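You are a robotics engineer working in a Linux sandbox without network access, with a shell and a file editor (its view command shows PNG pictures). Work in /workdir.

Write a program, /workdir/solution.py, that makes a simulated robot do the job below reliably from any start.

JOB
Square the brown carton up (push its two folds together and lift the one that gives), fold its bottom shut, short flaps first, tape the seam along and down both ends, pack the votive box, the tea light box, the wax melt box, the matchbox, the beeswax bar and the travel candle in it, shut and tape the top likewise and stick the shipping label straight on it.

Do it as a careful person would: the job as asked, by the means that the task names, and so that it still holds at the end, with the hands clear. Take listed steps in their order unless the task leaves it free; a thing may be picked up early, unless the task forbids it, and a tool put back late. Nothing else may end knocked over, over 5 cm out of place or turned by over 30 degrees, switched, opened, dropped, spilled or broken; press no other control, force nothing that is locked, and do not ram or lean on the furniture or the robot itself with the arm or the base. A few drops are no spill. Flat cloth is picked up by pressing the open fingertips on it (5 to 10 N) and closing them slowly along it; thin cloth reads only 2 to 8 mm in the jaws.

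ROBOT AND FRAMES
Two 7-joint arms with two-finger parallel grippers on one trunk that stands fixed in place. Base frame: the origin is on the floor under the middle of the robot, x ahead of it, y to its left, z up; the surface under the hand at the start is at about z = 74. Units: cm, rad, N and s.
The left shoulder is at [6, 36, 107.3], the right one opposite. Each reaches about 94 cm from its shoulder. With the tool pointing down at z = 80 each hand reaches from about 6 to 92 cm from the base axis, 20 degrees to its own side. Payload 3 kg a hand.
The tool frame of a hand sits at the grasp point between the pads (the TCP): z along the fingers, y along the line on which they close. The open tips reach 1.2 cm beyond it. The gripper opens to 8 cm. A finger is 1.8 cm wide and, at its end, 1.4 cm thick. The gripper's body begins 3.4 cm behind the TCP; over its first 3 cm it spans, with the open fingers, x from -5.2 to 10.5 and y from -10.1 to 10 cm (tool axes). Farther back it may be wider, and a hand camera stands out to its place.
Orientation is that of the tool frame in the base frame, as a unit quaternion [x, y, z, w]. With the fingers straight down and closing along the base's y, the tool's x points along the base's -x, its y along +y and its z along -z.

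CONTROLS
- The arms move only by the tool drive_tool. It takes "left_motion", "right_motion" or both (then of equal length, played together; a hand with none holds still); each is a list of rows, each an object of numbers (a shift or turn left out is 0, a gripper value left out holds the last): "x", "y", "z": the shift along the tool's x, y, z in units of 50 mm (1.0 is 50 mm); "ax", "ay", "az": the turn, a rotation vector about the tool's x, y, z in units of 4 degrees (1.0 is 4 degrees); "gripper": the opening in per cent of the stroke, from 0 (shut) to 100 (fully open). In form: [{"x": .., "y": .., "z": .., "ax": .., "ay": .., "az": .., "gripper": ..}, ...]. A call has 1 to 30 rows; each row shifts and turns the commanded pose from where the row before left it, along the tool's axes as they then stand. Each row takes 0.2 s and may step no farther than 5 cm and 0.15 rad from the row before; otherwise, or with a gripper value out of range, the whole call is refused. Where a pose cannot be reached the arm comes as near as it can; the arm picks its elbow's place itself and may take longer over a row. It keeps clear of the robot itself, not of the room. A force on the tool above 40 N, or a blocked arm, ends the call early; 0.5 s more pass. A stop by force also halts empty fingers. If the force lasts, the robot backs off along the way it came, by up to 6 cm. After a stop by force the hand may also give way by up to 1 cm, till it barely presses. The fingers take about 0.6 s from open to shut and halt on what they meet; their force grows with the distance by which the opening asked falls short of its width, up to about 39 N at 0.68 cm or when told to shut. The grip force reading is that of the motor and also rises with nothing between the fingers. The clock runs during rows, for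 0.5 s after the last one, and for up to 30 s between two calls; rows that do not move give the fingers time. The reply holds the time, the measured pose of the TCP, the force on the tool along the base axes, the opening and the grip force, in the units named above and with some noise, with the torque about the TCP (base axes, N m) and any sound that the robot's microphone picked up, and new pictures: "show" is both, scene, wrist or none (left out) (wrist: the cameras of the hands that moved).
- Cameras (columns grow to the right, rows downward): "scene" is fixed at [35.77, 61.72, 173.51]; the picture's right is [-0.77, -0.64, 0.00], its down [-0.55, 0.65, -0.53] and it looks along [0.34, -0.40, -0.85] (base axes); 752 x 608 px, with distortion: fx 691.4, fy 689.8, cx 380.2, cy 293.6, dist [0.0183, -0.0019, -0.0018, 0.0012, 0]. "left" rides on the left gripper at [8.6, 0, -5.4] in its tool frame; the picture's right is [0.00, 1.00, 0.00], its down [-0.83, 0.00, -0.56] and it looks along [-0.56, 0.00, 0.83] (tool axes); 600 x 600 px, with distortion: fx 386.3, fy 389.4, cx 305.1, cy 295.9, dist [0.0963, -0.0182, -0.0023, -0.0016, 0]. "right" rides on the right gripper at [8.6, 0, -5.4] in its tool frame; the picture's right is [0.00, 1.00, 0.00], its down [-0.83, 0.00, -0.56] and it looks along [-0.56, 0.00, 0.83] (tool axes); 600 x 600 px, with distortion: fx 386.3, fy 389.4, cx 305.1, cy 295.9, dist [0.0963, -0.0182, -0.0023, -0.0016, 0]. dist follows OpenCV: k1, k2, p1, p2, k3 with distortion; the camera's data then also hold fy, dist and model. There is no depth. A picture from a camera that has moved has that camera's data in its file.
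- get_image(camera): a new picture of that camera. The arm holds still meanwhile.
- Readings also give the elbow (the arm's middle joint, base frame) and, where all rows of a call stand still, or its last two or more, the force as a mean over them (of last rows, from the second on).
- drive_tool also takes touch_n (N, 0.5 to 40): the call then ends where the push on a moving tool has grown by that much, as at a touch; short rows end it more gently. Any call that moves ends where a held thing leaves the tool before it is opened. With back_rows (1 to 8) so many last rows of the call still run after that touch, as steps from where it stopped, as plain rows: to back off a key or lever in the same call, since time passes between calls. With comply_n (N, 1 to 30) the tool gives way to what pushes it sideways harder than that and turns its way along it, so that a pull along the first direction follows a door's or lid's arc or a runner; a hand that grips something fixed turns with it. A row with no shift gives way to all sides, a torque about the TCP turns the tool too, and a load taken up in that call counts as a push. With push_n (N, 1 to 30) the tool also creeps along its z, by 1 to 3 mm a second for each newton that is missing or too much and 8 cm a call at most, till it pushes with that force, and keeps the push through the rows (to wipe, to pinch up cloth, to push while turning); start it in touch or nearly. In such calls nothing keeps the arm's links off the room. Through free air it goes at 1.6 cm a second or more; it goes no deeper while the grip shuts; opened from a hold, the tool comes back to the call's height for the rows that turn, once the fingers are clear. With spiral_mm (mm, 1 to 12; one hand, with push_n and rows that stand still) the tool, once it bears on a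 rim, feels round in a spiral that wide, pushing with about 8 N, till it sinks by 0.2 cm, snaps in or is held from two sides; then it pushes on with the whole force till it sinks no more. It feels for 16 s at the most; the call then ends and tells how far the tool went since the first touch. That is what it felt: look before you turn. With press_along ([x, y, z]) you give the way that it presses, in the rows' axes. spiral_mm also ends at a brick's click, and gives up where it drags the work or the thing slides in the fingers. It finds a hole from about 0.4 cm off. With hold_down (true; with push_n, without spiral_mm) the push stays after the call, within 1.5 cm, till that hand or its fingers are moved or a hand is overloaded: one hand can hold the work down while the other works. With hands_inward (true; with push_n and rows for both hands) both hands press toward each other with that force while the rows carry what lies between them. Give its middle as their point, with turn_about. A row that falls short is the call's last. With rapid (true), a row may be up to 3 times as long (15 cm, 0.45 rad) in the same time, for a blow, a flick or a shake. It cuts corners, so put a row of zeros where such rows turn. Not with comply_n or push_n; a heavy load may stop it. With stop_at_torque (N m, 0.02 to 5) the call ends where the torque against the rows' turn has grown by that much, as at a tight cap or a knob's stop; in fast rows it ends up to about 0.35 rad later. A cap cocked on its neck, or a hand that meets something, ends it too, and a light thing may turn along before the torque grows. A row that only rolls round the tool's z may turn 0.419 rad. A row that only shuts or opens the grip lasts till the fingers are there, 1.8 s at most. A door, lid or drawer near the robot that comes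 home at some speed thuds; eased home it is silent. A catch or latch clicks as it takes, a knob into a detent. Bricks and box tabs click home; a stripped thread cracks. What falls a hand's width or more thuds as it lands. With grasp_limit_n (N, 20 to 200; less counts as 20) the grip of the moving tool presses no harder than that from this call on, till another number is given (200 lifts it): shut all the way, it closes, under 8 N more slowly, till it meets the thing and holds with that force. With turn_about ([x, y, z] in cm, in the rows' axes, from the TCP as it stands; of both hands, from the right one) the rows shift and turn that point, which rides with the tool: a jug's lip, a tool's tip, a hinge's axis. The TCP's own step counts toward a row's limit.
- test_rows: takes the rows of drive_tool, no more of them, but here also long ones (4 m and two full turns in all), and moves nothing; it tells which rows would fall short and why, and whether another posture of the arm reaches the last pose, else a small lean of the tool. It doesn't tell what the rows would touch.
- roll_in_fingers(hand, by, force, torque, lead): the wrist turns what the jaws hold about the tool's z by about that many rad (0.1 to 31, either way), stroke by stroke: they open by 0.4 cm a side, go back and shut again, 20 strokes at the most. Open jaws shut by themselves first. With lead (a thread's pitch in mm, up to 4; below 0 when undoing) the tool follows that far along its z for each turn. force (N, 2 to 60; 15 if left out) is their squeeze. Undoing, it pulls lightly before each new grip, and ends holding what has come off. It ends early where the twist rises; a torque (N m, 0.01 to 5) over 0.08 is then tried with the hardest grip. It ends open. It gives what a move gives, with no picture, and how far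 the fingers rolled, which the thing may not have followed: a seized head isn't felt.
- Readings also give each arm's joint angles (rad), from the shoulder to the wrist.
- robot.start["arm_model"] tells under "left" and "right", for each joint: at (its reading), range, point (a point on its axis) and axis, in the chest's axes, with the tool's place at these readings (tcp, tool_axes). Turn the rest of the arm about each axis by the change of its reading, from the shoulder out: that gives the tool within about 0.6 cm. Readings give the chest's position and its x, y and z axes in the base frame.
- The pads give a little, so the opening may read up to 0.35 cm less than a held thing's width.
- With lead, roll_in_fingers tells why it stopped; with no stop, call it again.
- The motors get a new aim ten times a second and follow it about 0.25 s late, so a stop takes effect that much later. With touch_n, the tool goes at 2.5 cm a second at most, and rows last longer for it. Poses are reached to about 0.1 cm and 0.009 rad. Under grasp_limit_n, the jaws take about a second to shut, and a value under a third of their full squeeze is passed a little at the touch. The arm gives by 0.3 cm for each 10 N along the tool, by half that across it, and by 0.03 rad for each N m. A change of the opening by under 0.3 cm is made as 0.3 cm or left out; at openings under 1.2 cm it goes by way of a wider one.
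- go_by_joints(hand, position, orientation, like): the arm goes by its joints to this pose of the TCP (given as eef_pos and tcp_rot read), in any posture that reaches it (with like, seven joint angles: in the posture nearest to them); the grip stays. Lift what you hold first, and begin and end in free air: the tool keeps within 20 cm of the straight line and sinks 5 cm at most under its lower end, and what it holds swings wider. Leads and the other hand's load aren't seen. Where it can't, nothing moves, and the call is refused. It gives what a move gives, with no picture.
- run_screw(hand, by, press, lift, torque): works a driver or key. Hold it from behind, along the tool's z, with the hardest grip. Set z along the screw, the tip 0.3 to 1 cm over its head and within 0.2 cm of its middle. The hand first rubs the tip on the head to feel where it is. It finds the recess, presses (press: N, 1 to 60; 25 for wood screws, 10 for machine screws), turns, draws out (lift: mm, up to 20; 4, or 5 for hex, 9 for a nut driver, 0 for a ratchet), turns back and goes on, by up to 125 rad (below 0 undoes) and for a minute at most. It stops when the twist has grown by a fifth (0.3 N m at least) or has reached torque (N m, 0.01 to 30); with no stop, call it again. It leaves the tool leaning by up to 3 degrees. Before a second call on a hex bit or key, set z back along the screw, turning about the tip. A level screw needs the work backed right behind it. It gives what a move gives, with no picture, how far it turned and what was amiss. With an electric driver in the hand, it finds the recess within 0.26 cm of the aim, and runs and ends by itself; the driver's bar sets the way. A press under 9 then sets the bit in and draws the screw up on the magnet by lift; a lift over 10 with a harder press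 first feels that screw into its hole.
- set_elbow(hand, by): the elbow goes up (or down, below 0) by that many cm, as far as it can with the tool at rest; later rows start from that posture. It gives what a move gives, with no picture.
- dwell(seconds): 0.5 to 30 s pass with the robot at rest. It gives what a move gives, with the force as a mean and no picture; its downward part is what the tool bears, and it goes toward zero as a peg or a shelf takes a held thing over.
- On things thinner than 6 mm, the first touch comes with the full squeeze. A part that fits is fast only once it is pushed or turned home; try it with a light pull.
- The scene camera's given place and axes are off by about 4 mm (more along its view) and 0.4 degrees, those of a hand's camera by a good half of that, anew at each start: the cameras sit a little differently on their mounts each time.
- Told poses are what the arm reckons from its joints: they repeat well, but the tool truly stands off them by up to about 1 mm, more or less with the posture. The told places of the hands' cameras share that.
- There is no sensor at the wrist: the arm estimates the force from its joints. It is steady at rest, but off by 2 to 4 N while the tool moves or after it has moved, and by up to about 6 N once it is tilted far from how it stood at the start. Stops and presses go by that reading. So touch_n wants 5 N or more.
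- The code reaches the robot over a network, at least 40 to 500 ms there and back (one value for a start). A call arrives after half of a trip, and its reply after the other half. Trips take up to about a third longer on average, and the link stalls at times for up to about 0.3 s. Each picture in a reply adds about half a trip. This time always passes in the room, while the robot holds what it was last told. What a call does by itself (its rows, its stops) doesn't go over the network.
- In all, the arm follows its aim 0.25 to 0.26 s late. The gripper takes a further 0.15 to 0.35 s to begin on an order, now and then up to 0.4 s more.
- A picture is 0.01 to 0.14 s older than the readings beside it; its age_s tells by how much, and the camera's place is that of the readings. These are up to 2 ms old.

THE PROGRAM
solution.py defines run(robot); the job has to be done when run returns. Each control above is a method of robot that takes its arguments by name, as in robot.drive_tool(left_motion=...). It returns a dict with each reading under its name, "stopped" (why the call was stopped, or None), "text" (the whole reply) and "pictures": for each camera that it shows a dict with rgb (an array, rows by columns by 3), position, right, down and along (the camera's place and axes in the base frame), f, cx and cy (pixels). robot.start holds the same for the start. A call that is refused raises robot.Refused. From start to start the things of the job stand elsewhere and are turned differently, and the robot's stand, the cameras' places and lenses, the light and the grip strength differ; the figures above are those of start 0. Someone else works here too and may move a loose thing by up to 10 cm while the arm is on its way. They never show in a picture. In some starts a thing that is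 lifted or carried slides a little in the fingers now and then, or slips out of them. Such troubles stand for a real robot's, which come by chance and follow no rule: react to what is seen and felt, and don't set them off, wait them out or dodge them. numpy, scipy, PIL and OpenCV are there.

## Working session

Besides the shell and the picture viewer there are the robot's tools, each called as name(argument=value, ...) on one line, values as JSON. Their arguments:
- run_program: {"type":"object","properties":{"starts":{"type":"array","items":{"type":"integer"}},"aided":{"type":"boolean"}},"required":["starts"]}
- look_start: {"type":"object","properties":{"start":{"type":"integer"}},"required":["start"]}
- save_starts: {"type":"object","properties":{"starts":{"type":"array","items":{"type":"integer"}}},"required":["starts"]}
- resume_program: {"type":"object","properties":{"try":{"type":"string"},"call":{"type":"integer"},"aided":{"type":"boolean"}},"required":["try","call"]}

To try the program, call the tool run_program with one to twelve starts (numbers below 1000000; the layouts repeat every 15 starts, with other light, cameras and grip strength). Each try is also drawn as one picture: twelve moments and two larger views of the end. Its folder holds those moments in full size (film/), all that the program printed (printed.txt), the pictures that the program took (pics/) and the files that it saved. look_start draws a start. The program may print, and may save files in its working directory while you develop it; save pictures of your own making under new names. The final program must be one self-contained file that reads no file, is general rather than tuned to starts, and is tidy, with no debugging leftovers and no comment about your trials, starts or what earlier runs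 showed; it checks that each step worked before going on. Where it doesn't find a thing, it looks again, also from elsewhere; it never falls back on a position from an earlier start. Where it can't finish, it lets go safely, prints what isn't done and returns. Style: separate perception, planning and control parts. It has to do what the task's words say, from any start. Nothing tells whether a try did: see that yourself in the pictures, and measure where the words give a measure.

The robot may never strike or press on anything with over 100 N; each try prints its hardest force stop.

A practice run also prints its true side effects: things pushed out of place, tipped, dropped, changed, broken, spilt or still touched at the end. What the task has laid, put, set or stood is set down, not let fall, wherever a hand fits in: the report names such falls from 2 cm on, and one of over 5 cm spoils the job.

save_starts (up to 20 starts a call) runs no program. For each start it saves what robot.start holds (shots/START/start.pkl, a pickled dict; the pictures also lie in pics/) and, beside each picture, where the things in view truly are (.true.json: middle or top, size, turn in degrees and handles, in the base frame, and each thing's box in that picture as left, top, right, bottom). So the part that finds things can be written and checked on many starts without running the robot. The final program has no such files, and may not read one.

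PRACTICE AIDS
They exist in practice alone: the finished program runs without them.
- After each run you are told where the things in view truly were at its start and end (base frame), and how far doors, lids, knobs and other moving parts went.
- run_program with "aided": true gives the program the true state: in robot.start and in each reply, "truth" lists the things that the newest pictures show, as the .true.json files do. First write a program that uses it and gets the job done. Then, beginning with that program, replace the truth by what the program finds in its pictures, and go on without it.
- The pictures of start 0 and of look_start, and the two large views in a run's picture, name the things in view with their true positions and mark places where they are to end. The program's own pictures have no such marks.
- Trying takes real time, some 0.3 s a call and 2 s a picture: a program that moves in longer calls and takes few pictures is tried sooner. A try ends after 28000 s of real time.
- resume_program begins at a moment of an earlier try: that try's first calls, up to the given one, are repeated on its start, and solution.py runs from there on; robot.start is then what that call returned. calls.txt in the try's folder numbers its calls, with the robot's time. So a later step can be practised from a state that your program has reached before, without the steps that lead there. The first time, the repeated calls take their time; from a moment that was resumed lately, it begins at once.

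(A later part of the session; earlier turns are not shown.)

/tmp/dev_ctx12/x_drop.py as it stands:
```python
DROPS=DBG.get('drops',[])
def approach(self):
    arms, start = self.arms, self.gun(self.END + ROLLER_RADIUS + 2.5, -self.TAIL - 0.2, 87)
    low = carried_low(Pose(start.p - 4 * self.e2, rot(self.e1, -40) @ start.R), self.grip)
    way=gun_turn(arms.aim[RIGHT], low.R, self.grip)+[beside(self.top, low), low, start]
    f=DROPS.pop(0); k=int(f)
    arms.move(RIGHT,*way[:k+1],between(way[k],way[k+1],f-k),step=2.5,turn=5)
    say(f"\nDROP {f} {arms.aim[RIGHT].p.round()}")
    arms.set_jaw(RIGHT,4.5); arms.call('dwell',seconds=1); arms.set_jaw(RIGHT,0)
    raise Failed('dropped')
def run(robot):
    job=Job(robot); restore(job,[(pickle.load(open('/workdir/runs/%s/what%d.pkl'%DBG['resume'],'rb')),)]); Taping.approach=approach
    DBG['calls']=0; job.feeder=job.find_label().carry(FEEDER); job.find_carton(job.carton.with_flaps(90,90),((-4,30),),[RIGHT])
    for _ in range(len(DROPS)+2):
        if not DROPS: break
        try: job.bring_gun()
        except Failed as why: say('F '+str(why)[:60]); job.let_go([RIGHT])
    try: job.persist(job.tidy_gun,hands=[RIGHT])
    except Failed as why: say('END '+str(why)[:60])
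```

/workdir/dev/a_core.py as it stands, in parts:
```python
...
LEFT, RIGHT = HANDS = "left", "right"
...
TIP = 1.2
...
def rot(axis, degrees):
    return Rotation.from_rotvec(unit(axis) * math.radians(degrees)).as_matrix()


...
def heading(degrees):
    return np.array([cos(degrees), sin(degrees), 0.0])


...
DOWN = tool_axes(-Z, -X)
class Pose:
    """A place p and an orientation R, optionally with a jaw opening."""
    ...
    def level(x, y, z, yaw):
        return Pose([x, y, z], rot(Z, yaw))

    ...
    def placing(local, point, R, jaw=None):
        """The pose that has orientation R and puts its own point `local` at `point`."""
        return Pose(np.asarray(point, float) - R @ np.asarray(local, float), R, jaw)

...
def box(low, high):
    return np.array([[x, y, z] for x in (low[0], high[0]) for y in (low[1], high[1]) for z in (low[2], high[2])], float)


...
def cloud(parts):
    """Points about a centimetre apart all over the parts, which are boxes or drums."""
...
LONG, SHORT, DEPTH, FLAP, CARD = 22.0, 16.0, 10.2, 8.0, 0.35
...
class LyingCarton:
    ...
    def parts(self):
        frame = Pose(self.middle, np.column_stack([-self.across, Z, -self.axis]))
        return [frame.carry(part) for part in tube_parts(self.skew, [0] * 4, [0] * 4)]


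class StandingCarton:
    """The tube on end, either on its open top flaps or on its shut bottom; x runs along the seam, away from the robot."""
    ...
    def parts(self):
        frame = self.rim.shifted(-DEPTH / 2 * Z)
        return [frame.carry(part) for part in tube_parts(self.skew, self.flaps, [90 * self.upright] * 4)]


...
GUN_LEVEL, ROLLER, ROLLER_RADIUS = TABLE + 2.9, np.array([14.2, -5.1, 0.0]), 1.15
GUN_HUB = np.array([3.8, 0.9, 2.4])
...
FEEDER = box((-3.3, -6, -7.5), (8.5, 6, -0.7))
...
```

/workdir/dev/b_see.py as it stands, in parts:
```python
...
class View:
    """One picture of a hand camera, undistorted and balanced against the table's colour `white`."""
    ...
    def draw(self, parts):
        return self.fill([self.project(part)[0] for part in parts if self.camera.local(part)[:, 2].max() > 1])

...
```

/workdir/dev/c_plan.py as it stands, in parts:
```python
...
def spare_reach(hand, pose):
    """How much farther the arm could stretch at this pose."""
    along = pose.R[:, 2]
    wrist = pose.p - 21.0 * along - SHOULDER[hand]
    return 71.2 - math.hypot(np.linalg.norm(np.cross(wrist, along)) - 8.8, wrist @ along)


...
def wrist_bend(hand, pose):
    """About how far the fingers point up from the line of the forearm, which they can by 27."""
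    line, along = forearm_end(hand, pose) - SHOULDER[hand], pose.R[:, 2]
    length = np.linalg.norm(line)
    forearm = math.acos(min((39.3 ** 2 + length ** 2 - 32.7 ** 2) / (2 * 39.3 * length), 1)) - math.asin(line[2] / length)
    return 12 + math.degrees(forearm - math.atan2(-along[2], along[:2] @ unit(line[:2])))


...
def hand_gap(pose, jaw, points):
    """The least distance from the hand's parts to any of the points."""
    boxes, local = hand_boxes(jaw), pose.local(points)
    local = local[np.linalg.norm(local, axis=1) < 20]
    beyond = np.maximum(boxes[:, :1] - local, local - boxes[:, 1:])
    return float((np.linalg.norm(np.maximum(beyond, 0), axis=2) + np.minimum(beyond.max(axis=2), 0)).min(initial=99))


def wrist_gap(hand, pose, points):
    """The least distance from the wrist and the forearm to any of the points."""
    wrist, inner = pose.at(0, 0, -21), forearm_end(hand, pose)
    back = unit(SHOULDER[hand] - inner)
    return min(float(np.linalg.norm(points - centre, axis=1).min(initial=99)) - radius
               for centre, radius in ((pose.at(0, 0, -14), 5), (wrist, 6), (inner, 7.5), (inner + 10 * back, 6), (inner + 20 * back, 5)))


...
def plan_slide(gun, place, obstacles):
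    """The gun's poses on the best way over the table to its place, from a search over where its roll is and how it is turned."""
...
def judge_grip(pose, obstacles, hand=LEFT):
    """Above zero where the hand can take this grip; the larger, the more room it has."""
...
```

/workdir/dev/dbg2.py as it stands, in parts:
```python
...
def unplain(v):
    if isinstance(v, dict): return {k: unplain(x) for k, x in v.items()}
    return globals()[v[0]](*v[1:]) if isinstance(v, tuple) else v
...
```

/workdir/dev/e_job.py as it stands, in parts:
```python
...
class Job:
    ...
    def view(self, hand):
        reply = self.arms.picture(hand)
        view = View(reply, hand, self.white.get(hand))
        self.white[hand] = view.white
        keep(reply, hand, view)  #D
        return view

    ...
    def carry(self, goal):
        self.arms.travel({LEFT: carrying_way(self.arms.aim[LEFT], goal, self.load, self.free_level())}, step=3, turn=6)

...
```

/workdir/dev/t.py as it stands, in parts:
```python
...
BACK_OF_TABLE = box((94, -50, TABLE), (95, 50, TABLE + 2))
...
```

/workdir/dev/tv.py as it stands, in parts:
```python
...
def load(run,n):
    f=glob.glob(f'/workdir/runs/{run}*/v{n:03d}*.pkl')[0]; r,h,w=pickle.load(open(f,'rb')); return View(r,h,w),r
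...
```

View /workdir/dev/m.png

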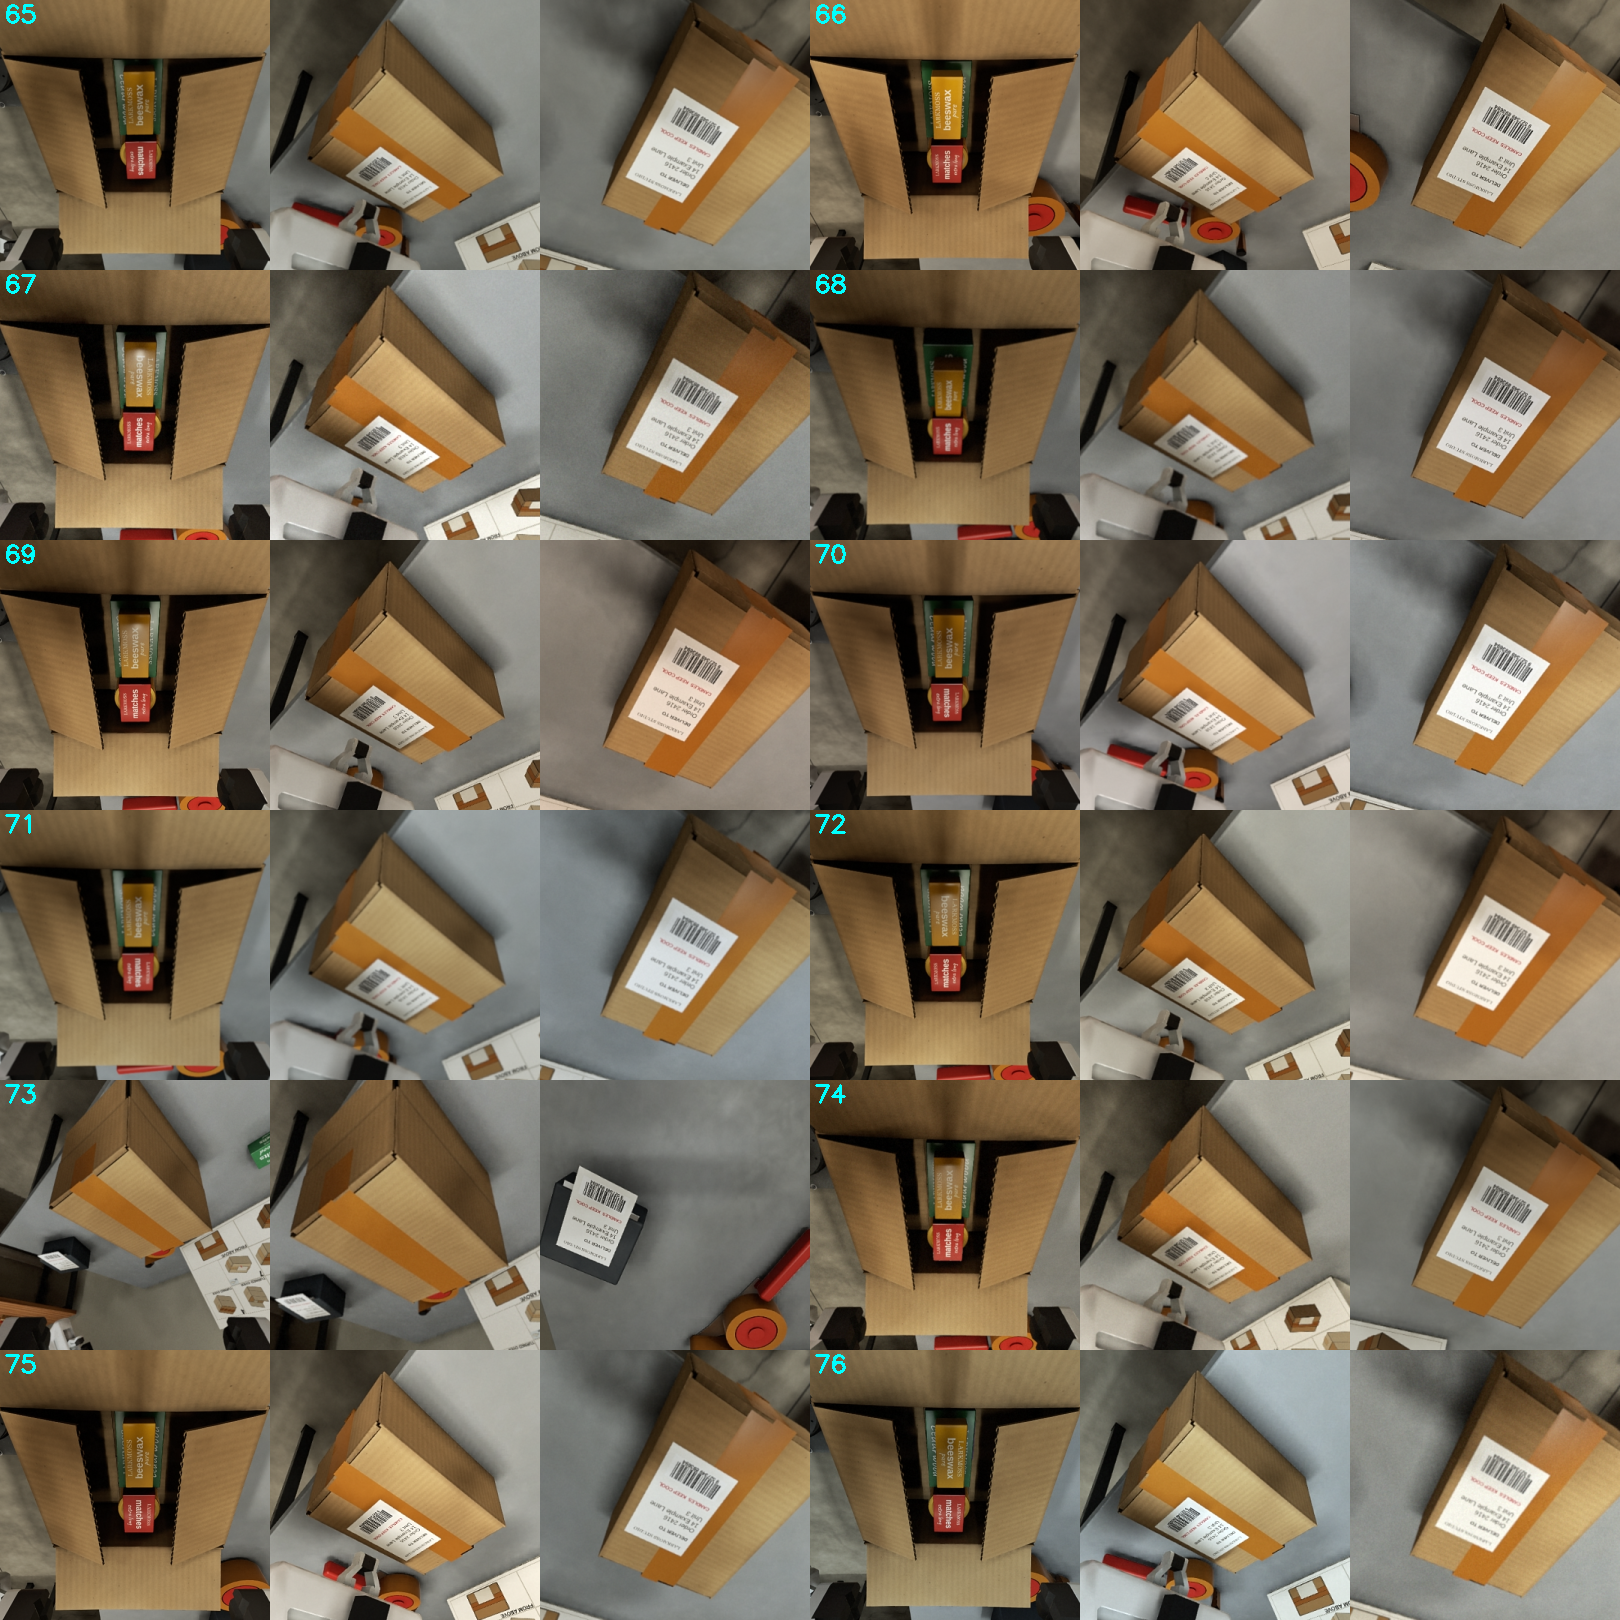

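```bash
cd /workdir/dev; cat t_tow.py x_drop.py; tail -32 ../runs/097_start73/calls.txt | tr '\n' ';'
```

```text
import time,sys
from c_plan import *
from layouts import truth
rng=np.random.default_rng(int(sys.argv[1])); tot=ok=0
for k in range(int(sys.argv[1]),15,2):
    T=truth(k)
    if 'red tape gun' not in T or 'shipping label' not in T: continue
    g=T['red tape gun']; l=T['shipping label']
    place=Pose.level(*g['centre'],g['yaw']); feeder=Pose.level(*l['centre'],l['yaw']+90).carry(FEEDER)
    st=plan_station(place,cloud([place.carry(p) for p in GUN_PARTS])); out=[]
    for up in (False,True):
        c=StandingCarton(up,st.p[0]+0.5,st.p[1]-1,-5,90,90,90,90,90)
        hold=Pose.placing([0,0,TIP],c.top.at(-2,0,0.2),rot(Y,-29)@tool_axes(-Z,-X),8)
        obs=cloud([*c.parts(),feeder,BACK_OF_TABLE,*[hold.carry(box(*b)) for b in hand_boxes(8)]]); tree=cKDTree(obs); n=0
        for _ in range(40):
            if n==3: break
            if n<2: gun=Pose.level(rng.uniform(76,84),rng.uniform(st.p[1]-22,st.p[1]),GUN_LEVEL,rng.uniform(-135,-55))
            else: gun=Pose.level(rng.uniform(68,80),rng.uniform(place.p[1]-3,place.p[1]+10),GUN_LEVEL,rng.uniform(-70,20))
            if tree.query(cloud([gun.carry(p) for p in GUN_PARTS]))[0].min()<0.6: continue
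            n+=1; t=time.time(); s=f'({gun.p[0]:.0f},{gun.p[1]:.0f},{gun.yaw:.0f})'; tot+=1; worst=9
            for it in range(6):
                if gun.apart(place)<3: s=f'ok{it}' if worst>0.45 else s+f'ok{it}w{worst:.1f}'; ok+=1; break
                poses=plan_slide(gun,place,obs); way=sliding_way(poses,obs)
                if len(way)<2: s+='NOWAY'; break
                worst=min(worst,*(tree.query(cloud([q.carry(p) for p in GUN_PARTS]))[0].min() for q in poses[1:len(way)]))
                gun=poses[len(way)-1]; s+=f'>{len(way)}/{len(poses)}'
            else: s+='FAIL'
            out.append(s+(f' {time.time()-t:.0f}s' if time.time()-t>20 else ''))
    print(k,' '.join(out),flush=True)
print(ok,tot)
DROPS=DBG.get('drops',[])
def approach(self):
    arms, start = self.arms, self.gun(*self.START)
    low = carried_low(Pose(start.p - 4 * self.e2, rot(self.e1, -40) @ start.R), self.grip, 1.0)
    arms.move(RIGHT, *gun_turn(arms.aim[RIGHT], low.R, self.grip, 0.3), step=2.5, turn=5)
    way=[arms.aim[RIGHT], beside(self.top, low), low, start]
    f=DROPS.pop(0); k=int(f)
    arms.move(RIGHT,*way[:k+1],between(way[k],way[k+1],f-k),step=2.5,turn=5)
    say(f"\nDROP {f} {arms.aim[RIGHT].p.round()}")
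    arms.set_jaw(RIGHT,4.5); arms.call('dwell',seconds=1); arms.set_jaw(RIGHT,0)
    raise Failed('dropped')
def run(robot):
    job=Job(robot); restore(job,[(pickle.load(open('/workdir/runs/%s/what%d.pkl'%DBG['resume'],'rb')),)])
    DBG['calls']=0; real=Taping.approach; Taping.approach=approach
    job.shut()
    for _ in range(len(DROPS)+2):
        if not DROPS: break
        try: job.start_tape()
        except Failed as why: say('F '+str(why)[:60]); job.let_go([RIGHT])
    Taping.approach=real; job.shut=lambda: None
    job.shut_and_tape()
198 357.9 s drive_tool;199 358.0 s get_image;200 364.9 s drive_tool;201 366.6 s drive_tool;202 367.7 s drive_tool;203 369.1 s drive_tool;204 371.2 s drive_tool;205 372.6 s drive_tool;206 373.7 s drive_tool;207 375.8 s go_by_joints;208 375.8 s get_image;209 378.5 s go_by_joints;210 380.8 s drive_tool;211 380.9 s get_image;212 382.9 s go_by_joints;213 382.9 s get_image;214 385.5 s go_by_joints;215 385.5 s get_image;216 389.4 s drive_tool;217 390.7 s drive_tool;218 393.1 s go_by_joints;219 393.1 s get_image;220 395.7 s go_by_joints;221 395.8 s get_image;222 399.6 s drive_tool;223 401.0 s drive_tool;224 403.4 s go_by_joints;225 403.4 s get_image;226 405.9 s go_by_joints;227 406.0 s get_image;228 409.7 s drive_tool;229 411.0 s drive_tool;
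```

View /workdir/runs/097_start73/film/11_411s.png

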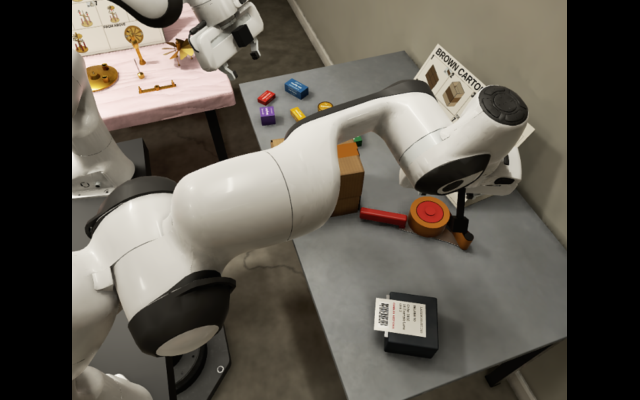

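```bash
cd /workdir/dev; cat > t73.py <<'E'
from c_plan import *
place=Pose.level(78.5,-17.6,GUN_LEVEL,7); feeder=Pose.level(69.4,-37.1,81.5,-27).carry(FEEDER)
c=StandingCarton(False,64.0,6.9,-6,90,90,90,90,90)
obs=cloud([*c.parts(),feeder,BACK_OF_TABLE]); gun=Pose.level(87.3,-11,GUN_LEVEL,-31)
poses=plan_slide(gun,place,obs); print([(p.p[:2].round().tolist(),round(p.yaw)) for p in poses])
for tilt,off,jaw in ((0,0,6),(11,3.6,3.5),(-11,-3.6,3.5),(11,-3.6,3.5),(-11,3.6,3.5),(20,0,6),(-20,0,6),(30,0,6),(-30,0,6),(25,3.6,3.5),(-25,-3.6,3.5),(35,3.6,3.5),(-35,-3.6,3.5)):
    res=[]
    for turn in range(0,360,15):
        touch=Pose.placing([0,0,TIP],GUN_HUB+off*heading(turn),rot(Z,turn)@rot(Y,tilt)@DOWN,jaw)
        h=gun*touch
        res.append((len(list(itertools.takewhile(lambda g: judge_grip(g*touch,obs,RIGHT)>0,poses))),round(judge_grip(h,obs,RIGHT),1),turn,round(spare_reach(RIGHT,h),1),round(wrist_bend(RIGHT,h)),round(hand_gap(h,jaw,obs),1),round(wrist_gap(RIGHT,h,obs),1)))
    print(tilt,off,max(res), max(res,key=lambda r:r[3])[3])
E
./rp t73.py
```

```text
[([87.0, -11.0], -31), ([86.0, -12.0], -33), ([85.0, -13.0], -41), ([83.0, -14.0], -49), ([82.0, -16.0], -41), ([80.0, -16.0], -33), ([78.0, -15.0], -25), ([77.0, -16.0], -17), ([77.0, -17.0], -9), ([77.0, -17.0], -1), ([78.0, -18.0], 7)]
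0 0 (0, -4.6, 345, -8.5, -74, 3.3, 10.1) -8.5
11 3.6 (0, -0.8, 225, -1.1, -61, 6.0, 8.5) -1.1
-11 -3.6 (0, -0.8, 45, -1.1, -61, 6.0, 8.5) -1.1
11 -3.6 (0, -4.4, 270, -8.3, -65, 3.1, 9.3) -8.2
-11 3.6 (0, -4.4, 90, -8.3, -65, 3.1, 9.3) -8.2
20 0 (0, -1.3, 225, -1.9, -50, 3.8, 7.5) -1.9
-20 0 (0, -1.3, 45, -1.9, -50, 3.8, 7.5) -1.9
30 0 (0, -0.1, 225, 0.4, -28, 3.8, 7.5) 0.4
-30 0 (0, -0.1, 45, 0.4, -28, 3.8, 7.5) 0.4
25 3.6 (11, 0.5, 195, 1.1, -36, 6.1, 3.9) 2.9
-25 -3.6 (11, 1.0, 60, 2.6, -28, 5.4, 10.6) 2.9
35 3.6 (11, 0.7, 195, 2.8, -21, 6.0, 1.7) 4.8
-35 -3.6 (11, 0.7, 15, 2.8, -21, 3.6, 1.7) 4.8
```

```bash
cd /workdir/runs; for d in 0[6-9]*_start*; do n=$(grep -c 'gun has slipped' $d/printed.txt 2>/dev/null); s=$(grep -o -E 'DROP [0-9.]+|stray [0-9,-]+' $d/log.txt 2>/dev/null | tr '\n' ' '); f=$(grep -o -E '^Stopped: the tape gun[^.]*' $d/printed.txt 2>/dev/null); if [ "$n" != 0 -o -n "$s" ]; then echo "$d n=$n $s | $f" | cut -c1-260; fi; done; ls -d 09[0-7]_start* | wc -l
```

```text
071_start23 n=1  | 
075_start24 n=1 DROP 10.7  | 
076_start24 n=1 DROP 10.7  | 
077_start24 n=1 DROP 10.7  | 
078_start29 n=0 stray 68,-30,5 stray 59,-29,5 stray 58,-29,6 stray 57,-29,6 stray 57,-29,6 stray 57,-29,6 stray 57,-29,6 stray 57,-29,6 stray 57,-29,6 stray 57,-29,6 stray 57,-29,6 stray 57,-29,6 stray 57,-29,6 stray 57,-29,7 stray 57,-29,6 stray 57,-29,6 stra
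089_start16 n=1 stray 72,-8,-131 stray 72,-18,-97  | 
089_start29 n=2  | 
091_start38 n=1 stray 78,-1,-97 stray 78,-4,-90 stray 76,-6,-111 stray 78,-4,-126 stray 79,-4,-99 stray 77,-8,-94 stray 75,-12,-105 stray 71,-16,-114  | Stopped: the tape gun cannot be found
092_start38 n=2 DROP 1.4 stray 80,-0,-110 stray 80,-7,-80 stray 79,-11,-79 DROP 0.6 stray 75,-9,-101 stray 76,-14,-93  | 
094_start38 n=4 DROP 1.4 stray 81,1,-118 stray 80,-16,-82 DROP 0.6 stray 77,-5,-116 stray 73,-16,-52  | 
095_start47 n=1 stray 84,-11,-33  | 
095_start49 n=1  | Stopped: the tape gun cannot be found
096_start63 n=1 stray 85,-18,-44 stray 82,-26,-8  | 
097_start69 n=1  | 
097_start73 n=1  | Stopped: the tape gun lies out of reach
097_start75 n=1  | 
48
```

```bash
cd /workdir/dev; cat > t_tail.py <<'E'
import pickle,glob,re,sys
from b_see import *
from dbg2 import unplain
def profile(view,top,end):
    def sat(y,z):
        x=end*(LONG/2+CARD); patch=view.draw([top.carry(box((x,y-0.8,z-0.25),(x,y+0.8,z+0.25)))])&~view.hidden
        return np.median(view.saturation[patch]) if patch.any() else np.nan
    return [sat(0,-d)-max(sat(5,-d),sat(-5,-d)) for d in np.arange(1,9.1,1)], sat(0,-2)
for run in sorted(glob.glob('/workdir/runs/'+sys.argv[1]+'*')):
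    for f in glob.glob(run+'/what*.pkl'):
        if pickle.load(open(f,'rb')) in ('put the tape gun aside','stick the label on'):
            n=int(re.findall(r'what(\d+)',f)[0]); S=unplain(pickle.load(open(f'{run}/state{n}.pkl','rb')))
            for h in 'lr':
                g=[v for v in sorted(glob.glob(f'{run}/v*{h}.pkl')) if int(v[-8:-5])<=n][-1]
                v=View(*pickle.load(open(g,'rb'))); end=1 if v.camera.p[0]>70 else -1
                p,s=profile(v,S['carton'].top,end); print(run[-2:],n,h,end,int(S['carton'].upright),f'{s:.2f}',' '.join(f'{100*x:3.0f}' for x in p))
E
./rp t_tail.py 096
```

```text
53 527 l -1 1 0.76  12  15  13  11  11  10   9  16  16
53 527 r -1 1 0.89  26  27  27  25  25  24  22  22  26
53 217 l -1 0 0.82  21  21  20  21  21  19   2   0   0
53 217 r -1 0 0.74  20  15  11  15  16  19  15   5   2
54 199 l -1 0 0.85  21  20  19  20  21  19   1  -1  -1
54 199 r -1 0 0.69  11   9  13  15  16  10   2   1  -1
54 537 l -1 1 0.77  15  13  12  10  11  11  10  11  21
54 537 r -1 1 0.90  28  27  26  26  25  24  24  24  26
55 502 l -1 1 0.75  17  14  12  11  11  11  11  15  21
55 502 r -1 1 0.86  24  24  23  23  23  21  21  22  28
55 226 l -1 0 0.83  29  22  20  20  21  19  -2  -3  -3
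55 226 r -1 0 0.72  24  12   9  11  13  15  11   0  -2
56 493 l -1 1 0.76  17  16  15  13  13  13  13  17  22
56 493 r -1 1 0.85  24  25  24  24  23  21  20  25  28
56 191 l -1 0 0.82  29  22  21  22  21  18   0  -1  -2
56 191 r -1 0 0.68  26  11  10  10  11   6   0  -1  -2
57 521 l -1 1 0.76  15  14  14  13  13  12  11  14  17
57 521 r -1 1 0.80  19  21  18  19  13  20  26  19   5
57 230 l -1 0 0.84  22  20  19  20  20  21  13   0   1
57 230 r -1 0 0.63   5   5   6   5   1  -1  -2  -3  -2
58 483 l -1 1 0.75  18  15  13  12  12  12  11  15  21
58 483 r -1 1 0.83  26  24  24  24  23  22  22  28  30
58 207 l -1 0 0.82  30  22  20  21  21  20  -0  -3  -4
58 207 r -1 0 0.72  19  16  17  18  17   7  -1  -4  -4
59 294 l -1 0 0.82  24  22  20  21  20  20   2  -0   0
59 294 r -1 0 0.78  22  19  20  21  22  22  19   4   2
59 608 l -1 1 0.76  15  14  13  11  10   9   8  10  11
59 608 r -1 1 0.88  19  28  28  27  25  25  24  23  23
60 183 l -1 0 0.78  22  18  16  16  17  15  -2  -3  -4
60 183 r -1 0 0.77  23  19  20  21  20  11  -0  -4  -5
60 459 l -1 1 0.72  14  11  10  10   9  10  10  12  18
60 459 r -1 1 0.83  23  23  24  23  22  21  20  22  27
61 491 l -1 1 0.74  13  12  10  10  10  10  10  11  19
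61 491 r -1 1 0.86  15  24  24  22  21  22  22  21  22
61 193 l -1 0 0.80  27  20  18  18  18  17  -1  -3  -4
61 193 r -1 0 0.81  26  23  19  19  20  20   7  -1  -3
62 190 l -1 0 0.83  23  22  21  21  19  -1  -3  -4  -4
62 190 r -1 0 0.80  20  23  25  22   3  -4  -5  -5  -5
62 484 l -1 1 0.75  14  13  14  14  14  14  20  25  20
62 484 r -1 1 0.82  24  23  22  21  20  25  30  22  20
63 218 l -1 0 0.83  22  20  20  20  20  17   1   1   1
63 218 r -1 0 0.64  13   3   5   9  13  11   4   2   2
63 562 l -1 1 0.79  18  17  16  15  14  15  14  16  23
63 562 r -1 1 0.89  28  27  27  27  26  24  25  24  22
64 240 l -1 0 0.80  24  20  18  18  19  17   2  -1   0
64 240 r -1 0 0.76  25  23  23  24  25  26  19   3   1
```

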